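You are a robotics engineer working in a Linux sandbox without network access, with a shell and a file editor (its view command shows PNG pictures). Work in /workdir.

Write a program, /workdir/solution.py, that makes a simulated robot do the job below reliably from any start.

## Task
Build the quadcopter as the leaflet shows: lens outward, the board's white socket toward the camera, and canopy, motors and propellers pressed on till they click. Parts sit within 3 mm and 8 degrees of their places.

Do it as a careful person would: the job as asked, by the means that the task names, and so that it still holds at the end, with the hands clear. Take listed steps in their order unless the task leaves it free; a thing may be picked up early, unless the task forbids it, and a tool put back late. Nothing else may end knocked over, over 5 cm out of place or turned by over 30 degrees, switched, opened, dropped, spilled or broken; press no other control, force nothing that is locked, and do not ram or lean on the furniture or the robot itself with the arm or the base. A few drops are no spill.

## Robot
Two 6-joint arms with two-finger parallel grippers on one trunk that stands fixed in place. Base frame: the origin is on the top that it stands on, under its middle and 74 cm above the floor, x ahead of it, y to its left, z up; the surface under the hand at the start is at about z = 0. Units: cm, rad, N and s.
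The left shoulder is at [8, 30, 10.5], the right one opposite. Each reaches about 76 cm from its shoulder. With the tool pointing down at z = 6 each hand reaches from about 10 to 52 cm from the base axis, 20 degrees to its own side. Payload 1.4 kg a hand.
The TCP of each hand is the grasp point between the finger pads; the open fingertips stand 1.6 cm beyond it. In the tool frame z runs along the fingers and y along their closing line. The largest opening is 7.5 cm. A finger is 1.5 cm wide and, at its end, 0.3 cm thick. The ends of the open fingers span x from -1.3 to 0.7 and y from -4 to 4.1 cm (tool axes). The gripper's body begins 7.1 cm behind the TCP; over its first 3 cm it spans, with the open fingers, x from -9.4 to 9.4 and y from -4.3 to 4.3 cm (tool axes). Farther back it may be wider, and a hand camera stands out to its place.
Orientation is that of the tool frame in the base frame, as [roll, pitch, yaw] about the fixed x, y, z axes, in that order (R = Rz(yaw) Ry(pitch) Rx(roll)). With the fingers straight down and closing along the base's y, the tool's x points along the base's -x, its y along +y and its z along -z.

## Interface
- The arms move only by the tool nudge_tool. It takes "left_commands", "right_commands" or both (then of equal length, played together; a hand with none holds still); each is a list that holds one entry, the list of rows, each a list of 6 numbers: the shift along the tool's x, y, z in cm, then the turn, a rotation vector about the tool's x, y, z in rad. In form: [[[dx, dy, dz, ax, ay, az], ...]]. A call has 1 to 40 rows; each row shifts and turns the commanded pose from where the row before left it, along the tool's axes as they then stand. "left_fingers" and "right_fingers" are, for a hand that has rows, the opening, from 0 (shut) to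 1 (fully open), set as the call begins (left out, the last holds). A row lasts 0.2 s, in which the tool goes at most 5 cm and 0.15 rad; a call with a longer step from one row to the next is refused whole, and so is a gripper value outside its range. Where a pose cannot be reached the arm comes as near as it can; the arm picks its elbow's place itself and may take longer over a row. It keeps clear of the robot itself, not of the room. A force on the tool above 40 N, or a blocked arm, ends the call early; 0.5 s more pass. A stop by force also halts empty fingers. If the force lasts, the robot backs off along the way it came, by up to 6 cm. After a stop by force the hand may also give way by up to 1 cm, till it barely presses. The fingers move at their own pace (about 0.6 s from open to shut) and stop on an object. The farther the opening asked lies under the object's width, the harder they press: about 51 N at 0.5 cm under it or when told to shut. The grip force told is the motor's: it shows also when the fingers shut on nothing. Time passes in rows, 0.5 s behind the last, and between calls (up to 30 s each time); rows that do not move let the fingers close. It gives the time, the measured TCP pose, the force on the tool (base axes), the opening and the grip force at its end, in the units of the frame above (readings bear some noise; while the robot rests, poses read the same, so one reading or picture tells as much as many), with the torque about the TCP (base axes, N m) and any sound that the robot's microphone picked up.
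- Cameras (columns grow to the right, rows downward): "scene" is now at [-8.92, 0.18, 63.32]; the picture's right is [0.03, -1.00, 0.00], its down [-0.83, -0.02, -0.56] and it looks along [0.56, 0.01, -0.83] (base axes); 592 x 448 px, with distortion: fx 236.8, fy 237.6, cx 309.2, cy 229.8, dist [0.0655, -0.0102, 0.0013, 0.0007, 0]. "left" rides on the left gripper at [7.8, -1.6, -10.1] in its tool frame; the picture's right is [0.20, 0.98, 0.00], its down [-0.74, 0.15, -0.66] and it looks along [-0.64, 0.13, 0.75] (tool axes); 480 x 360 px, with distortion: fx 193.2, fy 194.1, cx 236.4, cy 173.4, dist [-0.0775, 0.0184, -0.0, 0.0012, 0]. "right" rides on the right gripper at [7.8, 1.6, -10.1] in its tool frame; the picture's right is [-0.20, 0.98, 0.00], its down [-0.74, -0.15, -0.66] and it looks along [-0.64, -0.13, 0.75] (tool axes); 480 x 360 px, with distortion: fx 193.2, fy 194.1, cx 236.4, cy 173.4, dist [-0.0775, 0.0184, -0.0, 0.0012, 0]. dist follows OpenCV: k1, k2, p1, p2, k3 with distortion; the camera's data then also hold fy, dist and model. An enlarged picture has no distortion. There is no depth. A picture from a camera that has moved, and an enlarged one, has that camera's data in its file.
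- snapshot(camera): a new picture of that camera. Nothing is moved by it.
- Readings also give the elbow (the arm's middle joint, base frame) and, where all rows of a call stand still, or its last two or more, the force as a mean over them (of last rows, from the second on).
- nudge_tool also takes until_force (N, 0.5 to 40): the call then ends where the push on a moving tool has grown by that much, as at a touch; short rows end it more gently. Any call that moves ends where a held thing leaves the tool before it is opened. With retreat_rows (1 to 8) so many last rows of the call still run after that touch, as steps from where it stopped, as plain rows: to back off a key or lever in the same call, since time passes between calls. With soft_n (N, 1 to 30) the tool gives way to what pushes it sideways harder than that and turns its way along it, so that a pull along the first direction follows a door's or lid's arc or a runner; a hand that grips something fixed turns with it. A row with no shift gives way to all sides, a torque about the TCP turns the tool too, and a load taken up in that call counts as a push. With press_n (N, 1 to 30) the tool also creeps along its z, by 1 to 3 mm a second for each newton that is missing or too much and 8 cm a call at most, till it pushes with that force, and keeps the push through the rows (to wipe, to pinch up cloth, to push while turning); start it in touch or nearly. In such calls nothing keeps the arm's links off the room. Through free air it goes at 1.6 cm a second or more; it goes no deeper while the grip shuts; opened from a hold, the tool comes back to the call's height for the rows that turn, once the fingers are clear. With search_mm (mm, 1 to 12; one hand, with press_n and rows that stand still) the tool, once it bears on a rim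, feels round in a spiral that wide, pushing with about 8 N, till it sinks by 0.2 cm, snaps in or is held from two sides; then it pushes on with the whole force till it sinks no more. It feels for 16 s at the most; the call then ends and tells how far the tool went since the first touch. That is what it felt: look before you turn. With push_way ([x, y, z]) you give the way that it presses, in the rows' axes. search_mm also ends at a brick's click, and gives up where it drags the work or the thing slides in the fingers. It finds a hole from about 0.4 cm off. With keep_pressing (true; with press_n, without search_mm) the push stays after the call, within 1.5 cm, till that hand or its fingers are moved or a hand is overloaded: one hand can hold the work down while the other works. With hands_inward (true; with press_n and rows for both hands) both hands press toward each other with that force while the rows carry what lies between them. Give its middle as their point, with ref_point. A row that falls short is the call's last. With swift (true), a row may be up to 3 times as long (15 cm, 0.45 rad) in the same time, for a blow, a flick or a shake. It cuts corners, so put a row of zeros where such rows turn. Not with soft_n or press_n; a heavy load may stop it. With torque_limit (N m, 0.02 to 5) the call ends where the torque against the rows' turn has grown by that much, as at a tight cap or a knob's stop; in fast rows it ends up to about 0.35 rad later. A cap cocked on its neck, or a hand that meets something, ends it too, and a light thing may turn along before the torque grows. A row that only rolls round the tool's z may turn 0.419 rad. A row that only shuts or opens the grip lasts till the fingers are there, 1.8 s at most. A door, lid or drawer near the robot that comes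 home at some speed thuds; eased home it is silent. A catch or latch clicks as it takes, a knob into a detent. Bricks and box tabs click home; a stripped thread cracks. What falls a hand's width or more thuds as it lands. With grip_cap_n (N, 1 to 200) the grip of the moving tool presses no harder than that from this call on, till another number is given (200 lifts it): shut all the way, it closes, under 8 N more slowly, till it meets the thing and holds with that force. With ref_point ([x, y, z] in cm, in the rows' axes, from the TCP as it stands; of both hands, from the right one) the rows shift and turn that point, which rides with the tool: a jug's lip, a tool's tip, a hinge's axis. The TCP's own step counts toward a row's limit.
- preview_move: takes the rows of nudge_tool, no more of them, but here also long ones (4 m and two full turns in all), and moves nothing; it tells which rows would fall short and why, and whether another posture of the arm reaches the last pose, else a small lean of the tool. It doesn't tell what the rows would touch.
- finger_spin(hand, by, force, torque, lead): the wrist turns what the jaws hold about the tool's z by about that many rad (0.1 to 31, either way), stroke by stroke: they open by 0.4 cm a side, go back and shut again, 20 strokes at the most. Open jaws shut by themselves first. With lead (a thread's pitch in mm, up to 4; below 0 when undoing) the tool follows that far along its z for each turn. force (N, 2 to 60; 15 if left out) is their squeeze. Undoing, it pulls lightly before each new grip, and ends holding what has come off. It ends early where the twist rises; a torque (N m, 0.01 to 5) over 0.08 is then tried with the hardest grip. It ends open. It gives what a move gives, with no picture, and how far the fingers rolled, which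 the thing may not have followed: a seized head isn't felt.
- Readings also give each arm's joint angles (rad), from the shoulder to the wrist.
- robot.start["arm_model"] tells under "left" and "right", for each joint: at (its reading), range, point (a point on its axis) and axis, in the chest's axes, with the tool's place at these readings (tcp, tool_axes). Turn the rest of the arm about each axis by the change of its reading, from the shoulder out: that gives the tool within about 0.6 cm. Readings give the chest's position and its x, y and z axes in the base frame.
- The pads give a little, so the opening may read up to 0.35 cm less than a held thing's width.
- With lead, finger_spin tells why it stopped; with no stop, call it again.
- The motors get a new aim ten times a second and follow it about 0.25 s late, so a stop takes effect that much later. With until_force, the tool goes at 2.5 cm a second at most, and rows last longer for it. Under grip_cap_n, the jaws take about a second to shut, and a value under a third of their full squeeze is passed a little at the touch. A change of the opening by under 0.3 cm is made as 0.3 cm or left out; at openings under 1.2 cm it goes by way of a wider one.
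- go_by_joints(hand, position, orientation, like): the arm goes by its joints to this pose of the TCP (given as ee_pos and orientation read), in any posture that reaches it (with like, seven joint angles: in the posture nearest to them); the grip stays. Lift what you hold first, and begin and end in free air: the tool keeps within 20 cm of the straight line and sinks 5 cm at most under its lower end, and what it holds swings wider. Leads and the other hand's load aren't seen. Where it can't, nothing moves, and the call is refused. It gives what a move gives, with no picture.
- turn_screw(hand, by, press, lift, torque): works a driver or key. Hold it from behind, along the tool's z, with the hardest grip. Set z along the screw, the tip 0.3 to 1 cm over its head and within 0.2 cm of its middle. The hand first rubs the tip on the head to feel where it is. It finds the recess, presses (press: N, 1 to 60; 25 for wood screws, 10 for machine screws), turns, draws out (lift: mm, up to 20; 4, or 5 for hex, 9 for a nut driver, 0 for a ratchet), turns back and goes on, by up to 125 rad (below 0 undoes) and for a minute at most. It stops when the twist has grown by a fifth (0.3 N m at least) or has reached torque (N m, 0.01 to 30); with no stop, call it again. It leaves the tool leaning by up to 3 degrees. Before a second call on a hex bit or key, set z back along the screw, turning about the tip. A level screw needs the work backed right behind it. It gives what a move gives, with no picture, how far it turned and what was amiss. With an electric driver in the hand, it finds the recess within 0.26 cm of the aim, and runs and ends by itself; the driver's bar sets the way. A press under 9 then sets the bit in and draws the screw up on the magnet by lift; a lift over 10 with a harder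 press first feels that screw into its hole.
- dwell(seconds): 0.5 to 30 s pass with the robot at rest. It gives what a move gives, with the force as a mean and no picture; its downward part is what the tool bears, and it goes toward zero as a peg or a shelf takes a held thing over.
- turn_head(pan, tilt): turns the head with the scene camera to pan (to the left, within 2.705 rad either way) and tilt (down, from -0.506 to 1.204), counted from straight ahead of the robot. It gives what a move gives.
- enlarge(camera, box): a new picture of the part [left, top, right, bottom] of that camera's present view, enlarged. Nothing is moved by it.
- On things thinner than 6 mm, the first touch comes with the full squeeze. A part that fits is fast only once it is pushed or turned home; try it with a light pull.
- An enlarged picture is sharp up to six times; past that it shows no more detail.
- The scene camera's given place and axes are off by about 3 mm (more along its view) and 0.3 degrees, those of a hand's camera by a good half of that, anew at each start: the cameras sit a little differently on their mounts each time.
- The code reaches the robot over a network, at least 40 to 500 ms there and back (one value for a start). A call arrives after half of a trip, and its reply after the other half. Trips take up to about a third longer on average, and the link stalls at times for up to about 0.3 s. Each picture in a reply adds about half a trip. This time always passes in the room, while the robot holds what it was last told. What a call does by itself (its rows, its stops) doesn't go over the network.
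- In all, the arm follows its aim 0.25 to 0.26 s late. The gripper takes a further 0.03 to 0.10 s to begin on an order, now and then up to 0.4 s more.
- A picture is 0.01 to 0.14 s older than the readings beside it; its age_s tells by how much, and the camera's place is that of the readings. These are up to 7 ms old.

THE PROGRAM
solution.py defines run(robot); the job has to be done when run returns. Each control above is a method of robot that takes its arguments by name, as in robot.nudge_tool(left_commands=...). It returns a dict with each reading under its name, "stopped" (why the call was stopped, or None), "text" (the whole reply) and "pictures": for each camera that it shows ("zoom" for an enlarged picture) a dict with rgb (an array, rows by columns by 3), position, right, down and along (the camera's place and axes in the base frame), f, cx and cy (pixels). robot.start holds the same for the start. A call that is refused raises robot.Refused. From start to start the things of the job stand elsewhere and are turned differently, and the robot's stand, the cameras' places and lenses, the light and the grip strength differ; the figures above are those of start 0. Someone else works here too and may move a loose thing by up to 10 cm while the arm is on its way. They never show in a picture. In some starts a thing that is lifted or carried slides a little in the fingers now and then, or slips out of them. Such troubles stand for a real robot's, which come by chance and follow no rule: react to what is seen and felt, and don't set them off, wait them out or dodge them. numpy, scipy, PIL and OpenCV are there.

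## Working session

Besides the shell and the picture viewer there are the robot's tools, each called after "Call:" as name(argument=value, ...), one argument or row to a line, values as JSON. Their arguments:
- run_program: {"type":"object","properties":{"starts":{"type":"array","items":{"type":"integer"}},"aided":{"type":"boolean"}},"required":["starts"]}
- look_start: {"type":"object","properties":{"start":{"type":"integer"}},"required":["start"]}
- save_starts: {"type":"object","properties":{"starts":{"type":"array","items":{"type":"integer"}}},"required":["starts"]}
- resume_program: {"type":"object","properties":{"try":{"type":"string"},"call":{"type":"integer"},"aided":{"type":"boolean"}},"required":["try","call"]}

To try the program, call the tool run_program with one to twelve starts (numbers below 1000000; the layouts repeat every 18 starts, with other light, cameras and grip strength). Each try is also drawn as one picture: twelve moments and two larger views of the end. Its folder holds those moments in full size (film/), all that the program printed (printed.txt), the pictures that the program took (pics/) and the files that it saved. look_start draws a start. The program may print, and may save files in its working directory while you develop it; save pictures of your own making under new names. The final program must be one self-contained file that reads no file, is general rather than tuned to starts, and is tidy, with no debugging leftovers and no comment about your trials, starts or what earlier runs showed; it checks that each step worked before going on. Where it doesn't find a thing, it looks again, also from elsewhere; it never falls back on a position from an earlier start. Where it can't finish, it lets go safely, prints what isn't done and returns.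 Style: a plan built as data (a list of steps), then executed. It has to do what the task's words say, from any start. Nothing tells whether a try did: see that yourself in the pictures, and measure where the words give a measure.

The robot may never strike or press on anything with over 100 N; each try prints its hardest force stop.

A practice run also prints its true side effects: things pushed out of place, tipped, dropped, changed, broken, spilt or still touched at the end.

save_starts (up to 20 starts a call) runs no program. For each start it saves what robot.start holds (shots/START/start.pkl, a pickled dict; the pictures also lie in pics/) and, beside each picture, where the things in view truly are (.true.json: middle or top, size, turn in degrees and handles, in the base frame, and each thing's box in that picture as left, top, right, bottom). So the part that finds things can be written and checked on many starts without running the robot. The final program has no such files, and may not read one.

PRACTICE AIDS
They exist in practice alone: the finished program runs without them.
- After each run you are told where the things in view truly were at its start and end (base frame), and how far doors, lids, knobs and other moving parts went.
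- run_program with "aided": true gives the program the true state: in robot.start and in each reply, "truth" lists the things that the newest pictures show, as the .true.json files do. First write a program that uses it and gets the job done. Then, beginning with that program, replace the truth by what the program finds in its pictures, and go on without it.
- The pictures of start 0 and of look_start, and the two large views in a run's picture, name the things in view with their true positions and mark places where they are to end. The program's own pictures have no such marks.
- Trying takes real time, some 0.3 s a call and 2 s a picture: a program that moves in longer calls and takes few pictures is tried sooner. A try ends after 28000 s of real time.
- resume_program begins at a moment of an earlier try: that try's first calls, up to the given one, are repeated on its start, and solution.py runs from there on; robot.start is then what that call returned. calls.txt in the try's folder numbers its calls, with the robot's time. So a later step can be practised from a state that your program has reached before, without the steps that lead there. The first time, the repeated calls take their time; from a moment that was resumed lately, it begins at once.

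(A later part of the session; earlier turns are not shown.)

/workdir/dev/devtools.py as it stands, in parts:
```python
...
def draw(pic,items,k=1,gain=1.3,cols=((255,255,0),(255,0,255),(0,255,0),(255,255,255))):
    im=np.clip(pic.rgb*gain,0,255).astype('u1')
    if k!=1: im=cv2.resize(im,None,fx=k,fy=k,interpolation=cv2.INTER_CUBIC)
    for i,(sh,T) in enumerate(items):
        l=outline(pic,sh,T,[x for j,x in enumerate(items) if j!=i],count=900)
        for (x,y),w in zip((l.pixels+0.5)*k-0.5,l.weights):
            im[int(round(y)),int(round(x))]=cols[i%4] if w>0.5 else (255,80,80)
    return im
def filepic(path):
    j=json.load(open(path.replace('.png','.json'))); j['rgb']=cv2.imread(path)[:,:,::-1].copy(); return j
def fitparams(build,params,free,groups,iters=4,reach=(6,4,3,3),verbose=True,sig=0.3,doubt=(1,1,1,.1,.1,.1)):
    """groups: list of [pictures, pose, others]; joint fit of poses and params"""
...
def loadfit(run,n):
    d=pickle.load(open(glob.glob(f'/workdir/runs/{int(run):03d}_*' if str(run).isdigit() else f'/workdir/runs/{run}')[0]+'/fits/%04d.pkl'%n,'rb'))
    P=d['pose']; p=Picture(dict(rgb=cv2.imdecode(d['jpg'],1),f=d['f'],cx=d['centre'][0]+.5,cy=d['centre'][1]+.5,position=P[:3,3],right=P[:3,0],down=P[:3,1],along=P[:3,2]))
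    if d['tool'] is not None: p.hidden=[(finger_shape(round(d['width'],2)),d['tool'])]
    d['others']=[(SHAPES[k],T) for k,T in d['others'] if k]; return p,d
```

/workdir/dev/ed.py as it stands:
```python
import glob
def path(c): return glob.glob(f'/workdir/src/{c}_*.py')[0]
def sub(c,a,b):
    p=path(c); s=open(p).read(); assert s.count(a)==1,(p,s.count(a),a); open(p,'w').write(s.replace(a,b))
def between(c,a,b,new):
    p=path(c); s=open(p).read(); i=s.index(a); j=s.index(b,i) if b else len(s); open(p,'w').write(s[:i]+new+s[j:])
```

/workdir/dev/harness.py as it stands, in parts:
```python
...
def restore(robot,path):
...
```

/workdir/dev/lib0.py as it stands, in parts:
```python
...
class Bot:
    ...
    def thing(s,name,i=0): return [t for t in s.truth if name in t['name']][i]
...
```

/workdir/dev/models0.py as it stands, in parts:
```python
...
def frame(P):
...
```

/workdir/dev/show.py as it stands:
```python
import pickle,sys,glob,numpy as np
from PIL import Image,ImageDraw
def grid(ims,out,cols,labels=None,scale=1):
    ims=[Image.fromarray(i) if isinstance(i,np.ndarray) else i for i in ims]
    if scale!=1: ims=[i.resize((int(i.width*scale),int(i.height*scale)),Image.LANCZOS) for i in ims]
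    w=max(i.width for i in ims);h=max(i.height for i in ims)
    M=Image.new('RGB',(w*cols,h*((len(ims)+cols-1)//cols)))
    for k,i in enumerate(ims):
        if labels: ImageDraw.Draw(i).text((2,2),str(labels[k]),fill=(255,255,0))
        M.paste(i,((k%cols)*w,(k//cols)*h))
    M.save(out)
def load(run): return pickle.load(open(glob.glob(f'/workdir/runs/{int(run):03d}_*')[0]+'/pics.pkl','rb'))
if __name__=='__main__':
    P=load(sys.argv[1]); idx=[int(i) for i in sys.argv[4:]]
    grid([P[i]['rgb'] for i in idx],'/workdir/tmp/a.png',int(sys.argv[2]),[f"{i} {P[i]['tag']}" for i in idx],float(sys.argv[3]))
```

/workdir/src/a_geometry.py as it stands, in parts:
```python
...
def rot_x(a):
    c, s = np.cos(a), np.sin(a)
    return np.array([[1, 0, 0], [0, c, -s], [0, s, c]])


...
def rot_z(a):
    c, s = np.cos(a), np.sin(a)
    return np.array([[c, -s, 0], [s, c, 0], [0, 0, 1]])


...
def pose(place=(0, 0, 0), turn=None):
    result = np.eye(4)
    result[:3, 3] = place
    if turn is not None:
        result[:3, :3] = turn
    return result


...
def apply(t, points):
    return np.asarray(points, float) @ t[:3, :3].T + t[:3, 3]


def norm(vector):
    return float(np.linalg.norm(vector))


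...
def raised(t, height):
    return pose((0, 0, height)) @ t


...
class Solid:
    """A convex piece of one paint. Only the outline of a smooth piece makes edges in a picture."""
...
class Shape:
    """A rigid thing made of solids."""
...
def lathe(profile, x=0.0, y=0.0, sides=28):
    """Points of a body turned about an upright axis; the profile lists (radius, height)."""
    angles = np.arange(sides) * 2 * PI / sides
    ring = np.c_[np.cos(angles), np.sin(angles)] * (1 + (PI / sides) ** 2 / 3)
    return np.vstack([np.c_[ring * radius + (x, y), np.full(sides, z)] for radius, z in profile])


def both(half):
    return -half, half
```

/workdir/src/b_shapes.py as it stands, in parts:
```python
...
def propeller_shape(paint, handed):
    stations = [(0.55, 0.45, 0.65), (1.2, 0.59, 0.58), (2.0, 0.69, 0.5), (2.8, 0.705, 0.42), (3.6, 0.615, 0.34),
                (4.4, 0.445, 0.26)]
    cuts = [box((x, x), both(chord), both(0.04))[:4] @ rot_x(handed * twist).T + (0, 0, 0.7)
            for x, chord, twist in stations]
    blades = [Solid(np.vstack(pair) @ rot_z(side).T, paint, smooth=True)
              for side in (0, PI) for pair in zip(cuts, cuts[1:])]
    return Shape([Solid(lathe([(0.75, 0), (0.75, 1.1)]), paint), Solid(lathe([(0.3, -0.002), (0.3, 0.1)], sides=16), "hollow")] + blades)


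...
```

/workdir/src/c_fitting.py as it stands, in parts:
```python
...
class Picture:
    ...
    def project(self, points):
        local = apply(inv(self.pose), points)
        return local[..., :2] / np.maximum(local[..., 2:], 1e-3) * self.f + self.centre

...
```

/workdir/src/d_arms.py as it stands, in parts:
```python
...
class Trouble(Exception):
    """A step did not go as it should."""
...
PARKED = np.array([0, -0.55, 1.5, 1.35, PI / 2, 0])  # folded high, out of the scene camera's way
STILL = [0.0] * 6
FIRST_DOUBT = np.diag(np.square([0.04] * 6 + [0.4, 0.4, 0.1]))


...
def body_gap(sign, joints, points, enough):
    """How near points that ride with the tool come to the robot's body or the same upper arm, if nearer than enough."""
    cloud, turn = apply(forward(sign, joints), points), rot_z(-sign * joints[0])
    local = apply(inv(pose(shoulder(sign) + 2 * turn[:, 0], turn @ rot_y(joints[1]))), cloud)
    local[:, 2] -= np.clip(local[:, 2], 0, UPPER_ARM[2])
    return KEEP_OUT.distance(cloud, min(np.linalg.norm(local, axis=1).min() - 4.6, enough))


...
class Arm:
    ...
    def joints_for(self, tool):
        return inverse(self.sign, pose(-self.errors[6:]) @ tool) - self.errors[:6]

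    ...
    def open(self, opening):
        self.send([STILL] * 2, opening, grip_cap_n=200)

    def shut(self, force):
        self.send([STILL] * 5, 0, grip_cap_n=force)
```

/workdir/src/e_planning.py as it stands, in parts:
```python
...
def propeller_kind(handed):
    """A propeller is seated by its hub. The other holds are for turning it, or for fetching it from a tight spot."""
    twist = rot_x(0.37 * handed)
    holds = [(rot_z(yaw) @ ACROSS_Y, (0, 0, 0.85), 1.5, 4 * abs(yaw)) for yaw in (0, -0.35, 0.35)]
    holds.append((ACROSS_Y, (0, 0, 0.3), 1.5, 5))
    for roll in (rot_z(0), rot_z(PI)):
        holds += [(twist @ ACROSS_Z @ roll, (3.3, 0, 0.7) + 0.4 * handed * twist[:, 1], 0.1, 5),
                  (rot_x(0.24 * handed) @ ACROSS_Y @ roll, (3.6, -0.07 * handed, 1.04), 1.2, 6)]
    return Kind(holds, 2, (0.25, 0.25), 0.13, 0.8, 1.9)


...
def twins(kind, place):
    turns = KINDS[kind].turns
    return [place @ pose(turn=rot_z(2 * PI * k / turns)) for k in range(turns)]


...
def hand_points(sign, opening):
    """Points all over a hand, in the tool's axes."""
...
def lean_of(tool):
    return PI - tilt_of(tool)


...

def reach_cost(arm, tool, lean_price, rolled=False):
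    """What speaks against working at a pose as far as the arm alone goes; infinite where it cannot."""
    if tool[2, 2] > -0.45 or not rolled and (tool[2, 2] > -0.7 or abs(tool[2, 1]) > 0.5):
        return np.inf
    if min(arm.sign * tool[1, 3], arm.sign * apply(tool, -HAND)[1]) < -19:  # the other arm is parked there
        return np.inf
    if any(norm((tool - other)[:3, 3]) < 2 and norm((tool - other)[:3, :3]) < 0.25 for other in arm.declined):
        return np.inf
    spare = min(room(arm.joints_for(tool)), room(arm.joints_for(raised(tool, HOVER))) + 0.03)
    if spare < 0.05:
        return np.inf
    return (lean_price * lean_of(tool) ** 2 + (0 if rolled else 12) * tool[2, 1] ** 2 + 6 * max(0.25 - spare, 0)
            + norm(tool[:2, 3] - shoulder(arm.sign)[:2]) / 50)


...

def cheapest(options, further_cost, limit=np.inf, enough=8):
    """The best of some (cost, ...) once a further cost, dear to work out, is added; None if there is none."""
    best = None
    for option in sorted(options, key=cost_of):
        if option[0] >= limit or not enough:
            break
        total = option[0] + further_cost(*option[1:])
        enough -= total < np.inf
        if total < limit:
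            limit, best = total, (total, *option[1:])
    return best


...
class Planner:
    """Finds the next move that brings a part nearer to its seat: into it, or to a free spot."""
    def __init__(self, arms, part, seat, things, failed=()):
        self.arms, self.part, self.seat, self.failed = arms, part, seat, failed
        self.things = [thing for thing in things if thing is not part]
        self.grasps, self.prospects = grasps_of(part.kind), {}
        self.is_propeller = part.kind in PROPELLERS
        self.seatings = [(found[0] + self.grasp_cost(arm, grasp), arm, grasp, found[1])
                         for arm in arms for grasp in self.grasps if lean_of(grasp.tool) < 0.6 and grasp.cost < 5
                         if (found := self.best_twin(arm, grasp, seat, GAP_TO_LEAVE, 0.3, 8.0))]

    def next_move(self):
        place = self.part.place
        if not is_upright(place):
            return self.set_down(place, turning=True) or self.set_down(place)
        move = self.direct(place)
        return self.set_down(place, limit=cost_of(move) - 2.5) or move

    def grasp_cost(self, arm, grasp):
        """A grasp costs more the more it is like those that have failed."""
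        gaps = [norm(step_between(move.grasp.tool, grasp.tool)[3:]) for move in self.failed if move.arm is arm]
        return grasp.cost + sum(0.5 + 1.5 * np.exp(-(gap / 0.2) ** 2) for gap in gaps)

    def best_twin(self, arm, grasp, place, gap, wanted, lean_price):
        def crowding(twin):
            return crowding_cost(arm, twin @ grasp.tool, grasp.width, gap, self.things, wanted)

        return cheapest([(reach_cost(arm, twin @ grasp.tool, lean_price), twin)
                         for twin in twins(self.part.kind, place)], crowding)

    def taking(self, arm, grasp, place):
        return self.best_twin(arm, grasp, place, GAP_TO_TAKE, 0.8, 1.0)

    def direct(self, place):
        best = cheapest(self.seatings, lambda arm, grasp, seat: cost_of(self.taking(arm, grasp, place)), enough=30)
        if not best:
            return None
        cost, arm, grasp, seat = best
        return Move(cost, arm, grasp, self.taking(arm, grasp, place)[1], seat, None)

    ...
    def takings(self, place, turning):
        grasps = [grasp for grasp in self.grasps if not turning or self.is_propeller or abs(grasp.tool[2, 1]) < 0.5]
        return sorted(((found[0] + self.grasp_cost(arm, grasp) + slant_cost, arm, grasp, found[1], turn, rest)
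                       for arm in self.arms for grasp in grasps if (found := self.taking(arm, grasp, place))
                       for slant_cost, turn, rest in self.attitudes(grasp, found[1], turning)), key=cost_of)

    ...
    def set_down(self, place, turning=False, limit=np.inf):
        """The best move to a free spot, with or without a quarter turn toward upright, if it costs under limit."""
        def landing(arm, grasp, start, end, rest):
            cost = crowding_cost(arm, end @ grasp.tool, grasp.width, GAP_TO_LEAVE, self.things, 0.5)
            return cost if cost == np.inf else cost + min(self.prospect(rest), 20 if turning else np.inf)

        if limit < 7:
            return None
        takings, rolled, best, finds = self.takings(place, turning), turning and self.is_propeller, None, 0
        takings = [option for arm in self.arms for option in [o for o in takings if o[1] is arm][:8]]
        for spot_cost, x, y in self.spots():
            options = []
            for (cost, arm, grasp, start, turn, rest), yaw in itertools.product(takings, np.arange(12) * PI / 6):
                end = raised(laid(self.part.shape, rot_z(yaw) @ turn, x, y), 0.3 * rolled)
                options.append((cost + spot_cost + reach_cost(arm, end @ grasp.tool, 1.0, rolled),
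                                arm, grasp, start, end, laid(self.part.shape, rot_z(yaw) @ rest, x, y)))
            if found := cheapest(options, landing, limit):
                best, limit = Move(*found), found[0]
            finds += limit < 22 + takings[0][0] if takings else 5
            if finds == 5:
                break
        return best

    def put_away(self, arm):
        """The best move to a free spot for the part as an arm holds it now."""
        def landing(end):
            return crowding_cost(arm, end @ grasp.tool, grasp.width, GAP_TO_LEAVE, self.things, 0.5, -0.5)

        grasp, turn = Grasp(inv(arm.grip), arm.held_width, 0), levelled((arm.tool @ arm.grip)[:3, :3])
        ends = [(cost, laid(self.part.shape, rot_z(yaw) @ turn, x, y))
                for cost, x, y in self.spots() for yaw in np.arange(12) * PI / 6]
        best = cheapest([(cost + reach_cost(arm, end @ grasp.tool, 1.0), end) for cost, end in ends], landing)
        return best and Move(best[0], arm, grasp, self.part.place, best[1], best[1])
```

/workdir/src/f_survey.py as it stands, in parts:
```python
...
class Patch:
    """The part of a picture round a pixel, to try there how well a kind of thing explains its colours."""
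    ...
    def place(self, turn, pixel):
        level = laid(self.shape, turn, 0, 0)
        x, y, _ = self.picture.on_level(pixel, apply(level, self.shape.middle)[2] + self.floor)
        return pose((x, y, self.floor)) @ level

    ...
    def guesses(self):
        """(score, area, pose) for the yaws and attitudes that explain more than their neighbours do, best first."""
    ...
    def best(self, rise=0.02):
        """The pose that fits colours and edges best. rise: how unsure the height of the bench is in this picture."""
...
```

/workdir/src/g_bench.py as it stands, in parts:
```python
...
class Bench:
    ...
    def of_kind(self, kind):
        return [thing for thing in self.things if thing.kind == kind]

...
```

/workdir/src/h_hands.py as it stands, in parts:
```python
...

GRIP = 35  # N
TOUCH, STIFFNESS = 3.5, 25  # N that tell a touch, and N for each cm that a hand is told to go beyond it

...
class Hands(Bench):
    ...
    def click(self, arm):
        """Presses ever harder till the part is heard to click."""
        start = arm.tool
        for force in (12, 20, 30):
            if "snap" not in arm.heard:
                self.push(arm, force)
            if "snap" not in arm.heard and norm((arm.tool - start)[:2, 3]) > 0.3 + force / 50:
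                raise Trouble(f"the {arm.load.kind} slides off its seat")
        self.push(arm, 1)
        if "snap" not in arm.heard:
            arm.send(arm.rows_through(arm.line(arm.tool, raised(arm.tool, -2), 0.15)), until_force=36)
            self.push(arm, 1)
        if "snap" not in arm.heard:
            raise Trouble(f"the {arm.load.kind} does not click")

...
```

```bash
cd /workdir && python3 - <<'E'
import sys; sys.path.insert(0,'dev')
from ed import *
sub('e','''def cheapest(''','''def tipping_cost(tool, frame):
    """Under load a hand pushes along the line from its soft wrist. Pushed outward at a corner, the frame tips."""
    local = inv(frame) @ tool
    corner, push = apply(local, PAD)[:2], local[:2, :3] @ (0.15, 0, 1)
    return 25 * max((push * np.sign(corner)).max() - 0.05, 0) if np.abs(corner).min() > CUP / 2 else 0


def cheapest(''')
between('e','''        self.seatings = [''','''    def next_move(self):''','''        frame = next(thing.place for thing in things if thing.kind == "frame")

        def seating_cost(arm, tool):
            return reach_cost(arm, tool, 8.0) + tipping_cost(tool, frame) * (1 if self.is_propeller else 0.3)

        self.seatings = [(found[0] + self.grasp_cost(arm, grasp), arm, grasp, found[1])
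                         for arm in arms for grasp in self.grasps if lean_of(grasp.tool) < 0.6 and grasp.cost < 5
                         if (found := self.best_twin(arm, grasp, seat, GAP_TO_LEAVE, 0.3, seating_cost))]

''')
sub('e','def best_twin(self, arm, grasp, place, gap, wanted, lean_price):','def best_twin(self, arm, grasp, place, gap, wanted, pose_cost):')
sub('e','''        return cheapest([(reach_cost(arm, twin @ grasp.tool, lean_price), twin)
                         for twin in twins(self.part.kind, place)], crowding)''','''        return cheapest([(pose_cost(arm, twin @ grasp.tool), twin) for twin in twins(self.part.kind, place)], crowding)''')
sub('e','GAP_TO_TAKE, 0.8, 1.0)','GAP_TO_TAKE, 0.8, reach_cost)')
sub('e','def reach_cost(arm, tool, lean_price, rolled=False):','def reach_cost(arm, tool, lean_price=1.0, rolled=False):')
sub('e','reach_cost(arm, end @ grasp.tool, 1.0, rolled)','reach_cost(arm, end @ grasp.tool, rolled=rolled)')
sub('e','reach_cost(arm, end @ grasp.tool, 1.0), end)','reach_cost(arm, end @ grasp.tool), end)')
E
cat dev/plan_test.py; n=$(grep -n "Trouble" runs/037_start86/log.txt | sed -n 2p | cut -d: -f1); sed -n "$((n-22)),$((n+1))p" runs/037_start86/log.txt | grep -v "^slide\|^room\|refit" | cut -c1-170; for s in 73 86; do grep "force" runs/037_start$s/log.txt | grep stopped | cut -c1-250; done
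```

```text
import sys,time,os; sys.path.insert(0,'/workdir/dev')
import devtools as D
from devtools import *
cv2.setNumThreads(1)
D.log=lambda *a: None
STOCK=Counter(step.arguments[0] for step in PLAN if step.action is Job.build)
class R: start={}
def layout(s):
    f=f'/workdir/tmp/lay{s}.pkl'
    if not os.path.exists(f):
        d=pickle.load(open(f'/workdir/tmp/mos{s}.pkl','rb')); p=balanced(d['m'])
        b=Job.__new__(Job); b.stock=STOCK; b.things=[]; b.frame=None; b.arms=[]; b.overview=lambda:p
        b.look_over(); pickle.dump([(t.kind,t.place) for t in b.things if t.kind!='fence'],open(f,'wb'))
    things=[Thing(k,T) for k,T in pickle.load(open(f,'rb')) if k!='robot']
    return things+[Thing('fence',pose(),fence(things))]
def one(s,only=None):
    things=layout(s); arms=[Arm(R,side,None) for side in SIDES]
    fr=[t for t in things if t.kind=='frame'][0]; t0=time.time(); out=[]
    for st in PLAN:
        if st.action is not Job.build: continue
        kind,seat=st.arguments[0],pose(st.arguments[1])
        c=[t for t in things if t.kind==kind and t.seat is None]
        if not c: out.append(kind[:3]+' missing'); continue
        p=min(c,key=lambda t:(not is_upright(t.place),norm(t.middle-apply(fr.place,seat[:3,3])))); o=kind[:3]
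        for n in range(5):
            m=Planner(arms,p,fr.place@seat,things).next_move()
            if m is None: o+=' NONE(%.0f,%.0f)'%tuple(p.middle[:2]); break
            o+=' %s%s%.0f/%.0f[%.0f]'%(m.arm.side[0].upper(),'' if m.rest is None else '~',np.degrees(lean_of(m.start@m.grasp.tool)),np.degrees(lean_of(m.end@m.grasp.tool)),m.cost)
            p.place=m.end if m.rest is None else m.rest
            if m.rest is None: break
        p.place=fr.place@seat; p.seat=seat; out.append(o)
    return '%d (%.0f,%.0f) %.0fs '%(s%18,*fr.place[:2,3],time.time()-t0)+'; '.join(out)
if __name__=='__main__':
    from multiprocessing import Pool
    for r in Pool(2).imap(one,[18+int(a) for a in sys.argv[1:]] or range(18,36)): print(r,flush=True)
miss [0.19 -0.12 2.01] [-0.44 0.04 0.44] F [-0.10 -0.30 0.60]
542 t764 R7  -> [27.62 -14.77 7.29] F1 -0 0 w1.38 g31  
  #207 load blue m0.96 n261 [-0.00 -0.01 0.03] [-0.16 -0.17 0.01]
miss [-0.02 0.02 1.12] [-0.23 -0.16 0.06] F [0.80 -0.10 0.10]
544 t767 R7  -> [27.53 -14.73 6.83] F-0 -0 0 w1.38 g31  
545 t768 R1  -> [27.58 -14.71 6.56] F-0 -0 0 w1.38 g31  
546 t770 R1  -> [27.57 -14.74 6.29] F1 0 1 w1.38 g31  
547 t771 R1  -> [27.57 -14.71 6.19] F-0 -1 2 w1.38 g31  
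548 t772 R1  -> [27.60 -14.77 6.12] F-0 0 7 w1.38 g30  
  #209 load blue m0.91 n251 [0.00 -0.01 0.03] [0.06 -0.34 -0.02]
miss [-0.03 0.03 0.07] [0.27 -0.03 0.01] F [-0.40 0.10 7.40]
ENTER blue 0.07
550 t775 R8 {'press_n': 12} -> [27.59 -14.81 6.09] F1 1 13 w1.38 g30  
551 t778 R8 {'press_n': 20} -> [27.58 -14.91 6.00] F0 3 22 w1.38 g31  
552 t780 R8 {'press_n': 30} -> [27.41 -15.19 5.22] F-1 3 25 w1.38 g31  
553 t783 R8 {'press_n': 1} -> [27.64 -15.00 5.62] F-0 0 2 w1.38 g31  
554 t787 R14 {'until_force': 36} -> [27.51 -15.12 5.57] F0 0 5 w1.38 g30 stopped in row 14 (right hand): the force on the tool passed its limit at 42 N (the readings are 
555 t790 R8 {'press_n': 1} -> [27.55 -15.08 5.66] F-1 -1 1 w1.38 g30  {'stops so far': '1, the hardest at 42 N'}
Trouble the blue does not click 
556 t792 R5  -> [27.40 -15.22 9.79] F0 -0 -1 w1.38 g30  {'stops so far': '1, the hardest at 42 N'}
459 t511 L14 {'until_force': 36} -> [15.29 12.39 5.35] F0 0 5 w1.38 g35 stopped in row 14 (left hand): the force on the tool passed its limit at 41 N (the readings are from after the stop); the commanded pose is now the measured one {'heard': 'snap',
554 t787 R14 {'until_force': 36} -> [27.51 -15.12 5.57] F0 0 5 w1.38 g30 stopped in row 14 (right hand): the force on the tool passed its limit at 42 N (the readings are from after the stop); the commanded pose is now the measured one {'stops so far'
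```

```bash
cd /workdir && python3 - <<'E'
import sys; sys.path.insert(0,'dev')
from ed import *
between('h','''        for force in (12, 20, 30):''','''        self.push(arm, 1)
        if "snap" not in arm.heard:
            arm.send''','''        for force in (12, 20, 30):
            if "snap" in arm.heard:
                break
            if force > 0.7 * GRIP:  # the fingers would slide down the part
                arm.shut(FULL_GRIP)
            self.push(arm, force)
            if "snap" not in arm.heard and norm((arm.tool - start)[:2, 3]) > 0.3 + force / 50:
                raise Trouble(f"the {arm.load.kind} slides off its seat")
''')
sub('h','''GRIP = 35  # N
''','')
sub('d','''STILL = [0.0] * 6
''','''STILL = [0.0] * 6
GRIP, FULL_GRIP = 35, 200  # N
''')
sub('d','opening, grip_cap_n=200)','opening, grip_cap_n=FULL_GRIP)')
s=open('dev/plan_test.py').read().replace("Arm(R,side,None)","Arm(R,side,filepic('/workdir/start0/pics/000_%s.png'%side))"); open('dev/plan_test.py','w').write(s)
E
sed -n '/^def loadfit/,/^def [a-k,m-z]/p' dev/devtools.py; cat > tmp/r1.py <<'E'
import sys; sys.path.insert(0,'/workdir/dev')
import devtools as D
from devtools import *
def lg(*a):
    if a[0]=='guess': print('  ',np.round(a[2:5],2),apply(a[5],(0,0,.55)).round(2),'axis',a[5][:3,2].round(2),'blade',a[5][:3,0].round(2))
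D.log=lg
ims=[]
for n in(8,17):
    p,k=loadfit('036_start63',n)[:2]
    print(n,'before',apply(k['before'],(0,0,.55)),k['before'][:3,2],k['before'][:3,0])
    pa=Patch(p,'orange',p.project(apply(k['before'],SHAPES['orange'].middle)),[],(),0,.8)
    for g in pa.guesses()[:6]: print('guess',g[0]/g[1],g[2][:3,2].round(2),g[2][:3,0].round(2))
    s=pa.best(.3); ims.append(draw(p,[(SHAPES['orange'],s.pose)],2)[100:620,300:600])
    for g in pa.guesses()[:2]: ims.append(draw(p,[(SHAPES['orange'],g[2])],2)[100:620,300:600])
cv2.imwrite('/workdir/tmp/a.png',np.hstack(ims)[:,:,::-1])
E
python3 tmp/r1.py
```

```text
def loadfit(run,n):
    d=pickle.load(open(glob.glob(f'/workdir/runs/{int(run):03d}_*' if str(run).isdigit() else f'/workdir/runs/{run}')[0]+'/fits/%04d.pkl'%n,'rb'))
    P=d['pose']; p=Picture(dict(rgb=cv2.imdecode(d['jpg'],1),f=d['f'],cx=d['centre'][0]+.5,cy=d['centre'][1]+.5,position=P[:3,3],right=P[:3,0],down=P[:3,1],along=P[:3,2]))
    if d['tool'] is not None: p.hidden=[(finger_shape(round(d['width'],2)),d['tool'])]
    d['others']=[(SHAPES[k],T) for k,T in d['others'] if k]; return p,d
8 before [ 13.12  -22.408   0.772] [0.973 0.229 0.015] [-0.229  0.972  0.042]
guess 0.54651207 [0.97 0.26 0.  ] [-0.26  0.97  0.  ]
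guess 0.5170022 [-0.97 -0.26  0.  ] [ 0.26 -0.97  0.  ]
guess 0.1594271 [0. 0. 1.] [-0.26  0.97  0.  ]
guess 0.1594029 [ 0.  0. -1.] [-0.26  0.97  0.  ]
guess -0.1655051 [-0.99  0.13  0.  ] [-0.13 -0.99  0.  ]
guess -0.27047476 [-0.26  0.97  0.  ] [-0.97 -0.26  0.  ]
   [0.68 0.6  0.75] [ 12.56 -21.96  -0.91] axis [0.98 0.21 0.02] blade [-0.21  0.97  0.15]
   [0.59 0.53 0.65] [ 12.99 -22.39  -0.77] axis [-0.97 -0.24  0.08] blade [ 0.24 -0.97  0.05]
17 before [ 13.116 -22.408   0.772] [0.973 0.228 0.013] [-0.229  0.973  0.042]
guess 0.63263685 [0.97 0.26 0.  ] [-0.26  0.97  0.  ]
guess 0.5425107 [-0.97 -0.26  0.  ] [ 0.26 -0.97  0.  ]
guess 0.1755529 [0. 0. 1.] [-0.26  0.97  0.  ]
guess 0.17755632 [ 0.  0. -1.] [-0.26  0.97  0.  ]
guess -0.21513307 [-0.99  0.13  0.  ] [-0.13 -0.99  0.  ]
guess -0.48387548 [-0.79  0.61  0.  ] [-0.61 -0.79  0.  ]
   [0.7  0.59 0.8 ] [ 12.67 -22.37  -0.61] axis [0.98 0.19 0.03] blade [-0.19  0.95  0.26]
   [0.54 0.45 0.63] [ 12.86 -22.33  -1.21] axis [-0.98 -0.2  -0.02] blade [ 0.21 -0.96 -0.17]
```

View /workdir/tmp/a.png

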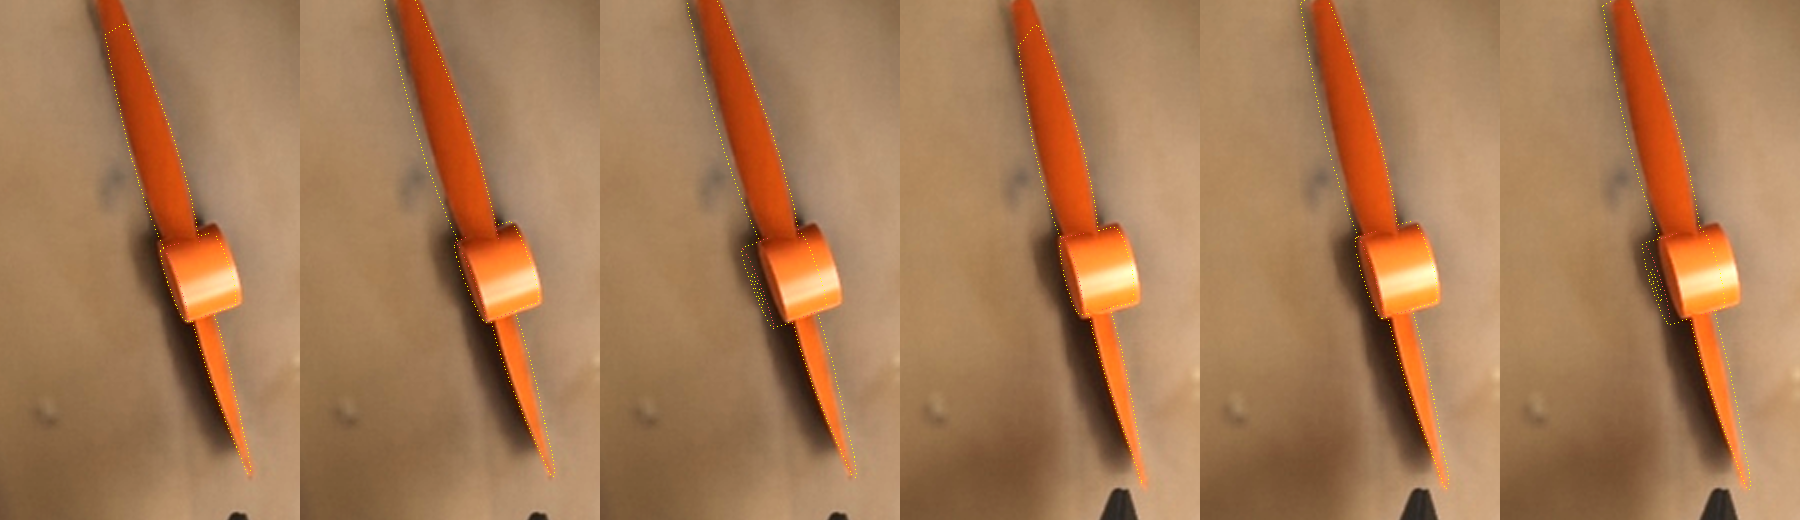

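```bash
cd /workdir && sed -n '/^def fitparams/,/^def loadfit/p' dev/devtools.py | tail -32; python3 - <<'E'
import sys; sys.path.insert(0,'/workdir/dev')
from devtools import *
import re
for d in sorted(glob.glob('/workdir/runs/0[23]*')):
    try: L=open(d+'/log.txt').read()
    except: continue
    out=[]
    for m in re.finditer(r'#(\d+) (touch|recognise|load) (orange|blue) m(\S+)',L):
        k=pickle.load(open(d+'/fits/%04d.pkl'%int(m[1]),'rb'))
        if abs(k['fit'][2,2])<.6: out.append('%s%s%s:%s'%(m[1],m[2][0],m[3][0],m[4]))
    if out: print(d[-11:],' '.join(out))
E
```

```text
                    Jp[:,i]=((p.project(apply(T,loc+d))-l.pixels)*l.normals).sum(1)/0.004
                Js.append(np.c_[slopes(p,l,T[:3,3]),Jp]);ws.append(l.weights*su/(su+.15));rs.append((v*off).sum(1)/(su+1e-9))
            J=np.vstack(Js);w=np.concatenate(ws);r=np.concatenate(rs)
            A=J.T@(J*w[:,None]);b=J.T@(w*r);A[:6,:6]+=np.diag(1/np.square(G[3] if len(G)>3 else doubt))
            K=A[6:,:6]@np.linalg.inv(A[:6,:6]);H+=A[6:,6:]-K@A[:6,6:];g+=b[6:]-K@b[:6]
            if verbose and it==iters-1: print('match %.2f rms %.2f'%(f.match,np.sqrt((w*r*r).sum()/w.sum())),end='; ')
        d=np.linalg.solve(H,g)
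        for k,x in zip(free,d):P[k]+=x
    sd=np.sqrt(np.diag(np.linalg.inv(H)))
    if verbose: print('\n'+', '.join('%s=%.3f(%.3f)'%(k,P[k],s) for k,s in zip(free,sd)))
    return P

def toolpose(p,h):
    st=p['state']; return pose(st[h+'_ee_pos'],Rotation.from_euler('xyz',st[h+'_orientation']).as_matrix())

NAMES={'quadcopter frame':'frame','flight battery':'battery','flight board':'board','flight camera':'camera','quadcopter motor':'motor','orange propeller':'orange','blue propeller':'blue','white canopy':'canopy','board rest':'rest','propeller board':'plank','quadcopter leaflet':'leaflet'}
def truth_pose(t):
    k=NAMES.get(t['name']); c=np.array(t['centre'],float); yaw=np.radians(t['yaw'])
    if k is None: return None,None
    if k=='motor' and t['tilt']>45:
        R=rot_z(yaw)@rot_y(PI/2); return k,pose(c-R@[0,0,1.5],R)
    if k=='leaflet': yaw+=PI/2
    z=t['foot_top_z'][0] if t['tilt']<2 else c[2]-t['size'][2]/2
    if k=='camera': c=c+rot_z(yaw)@[0,0.45,0]
    return k,pose([c[0],c[1],z],rot_z(yaw))
def truth_list(s):
    t=[]
    for h in('scene','left','right'):
        for x in json.load(open(f'/workdir/shots/{s}/pics/000_{h}.true.json'))['things']:
            if not any(y['centre']==x['centre'] and y['name']==x['name'] for y in t): t.append(x)
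    return t
def loadfit(run,n):
024_start45 281ro:0.31 283ro:0.30 285ro:0.29 287ro:0.30 289ro:0.32 291ro:0.31 293ro:0.35 295ro:0.36
026_start58 207ro:0.72 208to:0.75 209to:0.74 210to:0.74 212ro:0.67 213to:0.76 214to:0.76 215lo:0.73
027_start58 1ro:0.78 2to:0.69 4ro:0.77 5ro:0.75 6to:0.76 8ro:0.68 9ro:0.72 10to:0.73 12ro:0.64 13ro:0.66 15ro:0.65 16ro:0.68 17to:0.68 19ro:0.74 20ro:0.66 22ro:0.84 23ro:0.75 24to:0.76 26ro:0.69 27ro:0.67
028_start58 1ro:0.76 2to:0.71 3to:0.74 4lo:0.77 7ro:0.28
029_start58 1ro:0.61 2ro:0.76 3to:0.80 4to:0.80 5lo:0.87
030_start58 1ro:0.00 2ro:0.00 8lo:0.77
036_start63 8ro:0.70 9to:0.71 10to:0.69 12ro:0.67 13ro:0.65 14to:0.65 15to:0.72 17ro:0.72 18to:0.68 19to:0.66 21ro:0.54 22to:0.53 23to:0.83 24to:0.63 25lo:0.97
```

```bash
cd /workdir && cat > tmp/r2.py <<'E'
import sys,re; sys.path.insert(0,'/workdir/dev')
from devtools import *
XS=[.55,1.2,2.0,2.8,3.6]
P=dict(zip(['c%d'%i for i in range(6)],[.45,.59,.69,.705,.615,.445])); P.update(zip(['t%d'%i for i in range(6)],[.5,.45,.4,.33,.27,.22])); P.update(z=.7,th=.04,h=1.1,r=.75,L=4.4)
def build(P,k):
    handed=1 if k=='orange' else -1
    cuts=[box((x,x),both(P['c%d'%i]),both(P['th']))[:4]@rot_x(handed*P['t%d'%i]).T+(0,0,P['z']) for i,x in enumerate(XS+[P['L']])]
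    bl=[Solid(np.vstack(pair)@rot_z(s).T,k,smooth=True) for s in(0,PI) for pair in zip(cuts,cuts[1:])]
    return Shape([Solid(lathe([(P['r'],0),(P['r'],P['h'])]),k)]+bl)
G=[]
def add(run,n,side):
    p,k=loadfit(run,n); T=k['fit']
    if side:
        pa=Patch(p,k['kind'],p.project(apply(T,SHAPES['orange'].middle)),[],(),0,.8); g=[g[2] for g in pa.guesses() if g[2][:3,2]@T[:3,2]>.8][0]; T=g
    G.append([[p],T,k['others'],(1,1,.25,.15,.15,.2),k['kind']])
for n in(8,9,17,18,12,13): add('036_start63',n,1)
for n in(207,208,212,213): add('026_start58',n,1)
for n in(4,5,9,22): add('027_start58',n,1)
for n in(2,3): add('029_start58',n,1)
for run in('037_start73','037_start85','037_start88','037_start89'):
    L=open(f'/workdir/runs/{run}/log.txt').read()
    for m in list(re.finditer(r'#(\d+) (touch) (orange|blue) m(\S+)',L))[::3]+list(re.finditer(r'#(\d+) (load) (orange|blue) m(\S+)',L))[::12]: add(run,int(m[1]),0)
P=fitparams(build,P,list(P),G,iters=6,reach=(14,9,6,4,3,3),sig=.2)
for g in G[:16]: print(apply(g[1],(0,0,.55))[2].round(2),g[1][2,:3].round(2),end='; ')
ims=[draw(g[0][0],[(build(P,g[4]),g[1])],2)[:,280:680] for g in (G[0],G[1],G[7],G[17])]
cv2.imwrite('/workdir/tmp/a.png',np.hstack(ims)[:,:,::-1])
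E
python3 tmp/r2.py
```

```text
match 0.88 rms 0.33; match 0.85 rms 0.32; match 0.91 rms 0.35; match 0.85 rms 0.31; match 0.79 rms 0.51; match 0.95 rms 0.28; match 0.80 rms 0.29; match 0.94 rms 0.30; match 0.77 rms 0.44; match 0.93 rms 0.30; match 0.79 rms 0.28; match 0.85 rms 0.20; match 0.86 rms 0.25; match 0.83 rms 0.29; match 0.86 rms 0.26; match 0.89 rms 0.38; match 0.90 rms 0.27; match 0.96 rms 0.31; match 0.84 rms 0.33; match 0.96 rms 0.32; match 0.91 rms 0.30; match 0.98 rms 0.25; match 0.92 rms 0.36; match 0.93 rms 0.50; match 0.95 rms 0.33; match 0.96 rms 0.24; match 0.94 rms 0.37; match 0.87 rms 0.24; match 0.98 rms 0.30; match 0.91 rms 0.23; match 0.95 rms 0.32; match 0.97 rms 0.28; match 0.95 rms 0.30; match 0.95 rms 0.38; match 0.94 rms 0.22; match 0.94 rms 0.27; match 0.97 rms 0.24; match 0.86 rms 0.25; match 0.95 rms 0.23; match 0.94 rms 0.24; 
c0=0.439(0.005), c1=0.583(0.002), c2=0.695(0.002), c3=0.705(0.002), c4=0.614(0.003), c5=0.451(0.002), t0=0.549(0.011), t1=0.505(0.004), t2=0.432(0.003), t3=0.355(0.003), t4=0.279(0.003), t5=0.218(0.005), z=0.728(0.003), th=0.007(0.002), h=1.110(0.004), r=0.747(0.002), L=4.387(0.007)
0.85 [ 0.04  1.   -0.02]; 0.71 [ 0.06  1.   -0.02]; 0.85 [ 0.03  1.   -0.02]; 0.77 [ 0.05  1.   -0.02]; 0.86 [-0.04  1.   -0.03]; 0.83 [ 0.04  1.   -0.02]; 0.73 [ 0.05  1.   -0.02]; 0.59 [ 0.04  1.   -0.02]; 0.58 [ 0.09  1.   -0.02]; 0.62 [ 0.04  1.   -0.03]; 0.46 [ 0.11  0.99 -0.01]; 0.56 [ 0.06  1.   -0.03]; 0.54 [ 0.06  1.   -0.02]; 0.7 [ 0.04  1.   -0.  ]; 0.64 [ 0.06  1.   -0.05]; 0.71 [ 0.04  1.   -0.05]; 
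```

View /workdir/tmp/a.png

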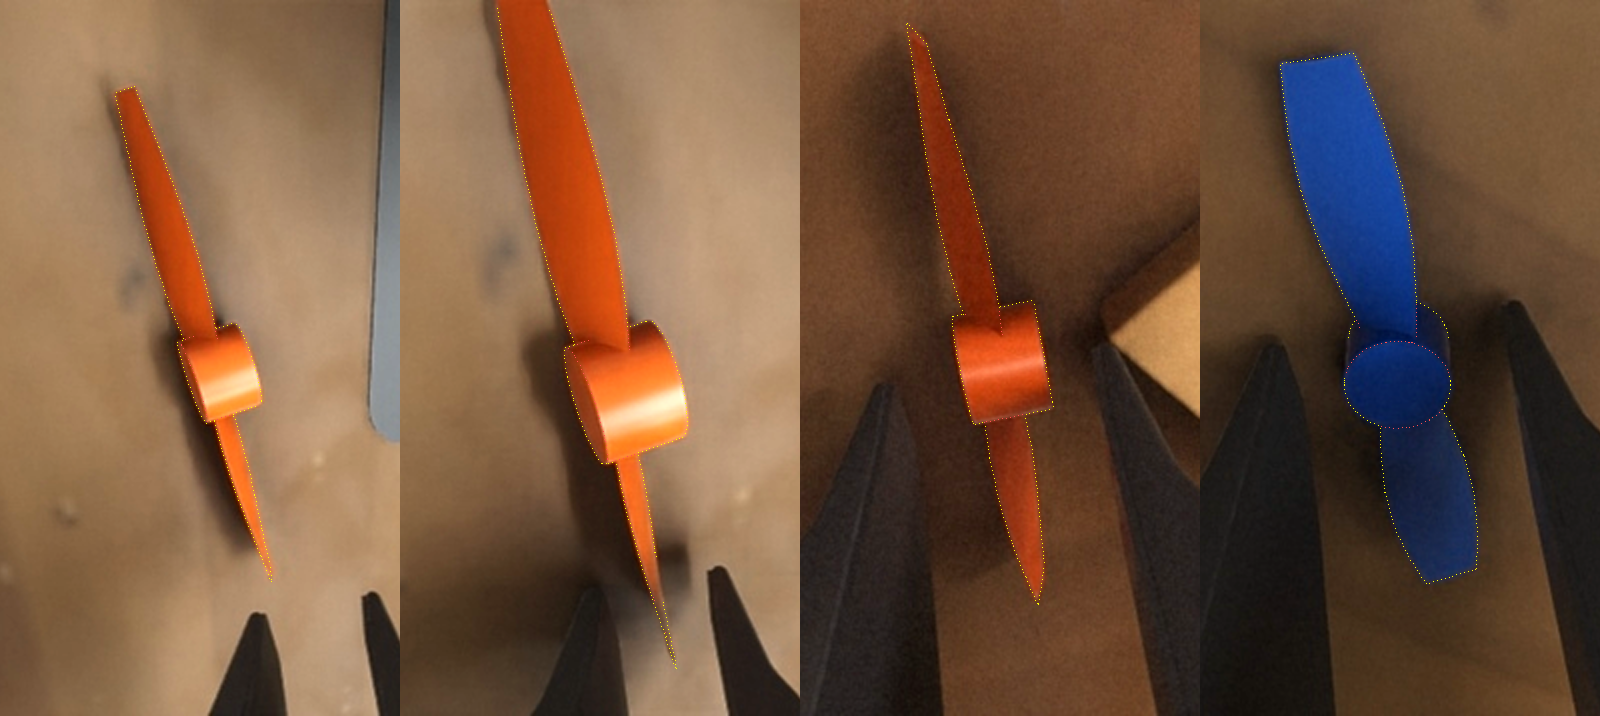

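```bash
cd /workdir && python3 - <<'E'
import sys; sys.path.insert(0,'dev')
from ed import *
between('b','    stations = [(0.55','    blades = ','''    stations = [(0.55, 0.44, 0.55), (1.2, 0.585, 0.505), (2.0, 0.695, 0.43), (2.8, 0.705, 0.355), (3.6, 0.615, 0.28),
                (4.39, 0.45, 0.215)]
    cuts = [box((x, x), both(chord), both(0.012))[:4] @ rot_x(handed * twist).T + (0, 0, 0.725)
            for x, chord, twist in stations]
''')
sub('e','twist = rot_x(0.37 * handed)','twist = rot_x(0.32 * handed)')
sub('e','(3.3, 0, 0.7) + 0.4','(3.3, 0, 0.725) + 0.4')
E
cat > tmp/v5.py <<'E'
import sys,os; sys.path.insert(0,'/workdir/dev'); os.chdir('/workdir/tmp')
import harness, devtools as D
from devtools import *
class R: start={}
h,_=harness.restore(R,'/workdir/runs/026_start63/state_587.pkl'); D.log=lambda *a:None
part=[t for t in h.of_kind('orange') if t.seat is None][0]
seat=h.frame.place@pose((CUP,CUP,3.8)); P=Planner(h.arms,part,seat,h.things)
for a in np.arange(-90,90,15):
    T=part.place@pose(turn=rot_z(np.radians(a))); m=P.direct(T); t=[o for o in P.takings(T,False) if o[2].width==1.5]
    def bg(arm,tool): return min(body_gap(arm.sign,arm.joints_for(raised(tool,z)),hand_points(arm.sign,2.5),9) for z in(0,4))
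    print(a,m and (m.arm.side,round(m.cost,1),round(bg(m.arm,m.start@m.grasp.tool),1)),t and (t[0][1].side,round(t[0][0],1),round(bg(t[0][1],t[0][3]@t[0][2].tool),1)))
E
python3 tmp/v5.py
```

```text
-90 ('right', np.float64(7.9), 0.5) ('right', np.float64(2.5), 2.1)
-75 ('right', np.float64(6.4), 0.4) ('right', np.float64(3.1), 1.5)
-60 ('right', np.float64(7.8), 1.1) ('right', np.float64(3.9), 1.9)
-45 ('right', np.float64(11.1), -0.5) ('right', np.float64(6.8), 0.6)
-30 None ('right', np.float64(9.8), -0.2)
-15 None ('right', np.float64(11.8), -0.7)
0 ('right', np.float64(11.8), -0.7) ('right', np.float64(10.2), -0.6)
15 ('right', np.float64(10.4), -0.7) ('right', np.float64(7.9), 0.1)
30 ('right', np.float64(9.7), -0.1) ('right', np.float64(5.8), 1.0)
45 ('right', np.float64(8.6), 1.8) ('right', np.float64(4.4), 1.8)
60 ('right', np.float64(8.2), -0.1) ('right', np.float64(3.4), 1.5)
75 ('right', np.float64(8.4), 2.2) ('right', np.float64(2.8), 1.9)
```

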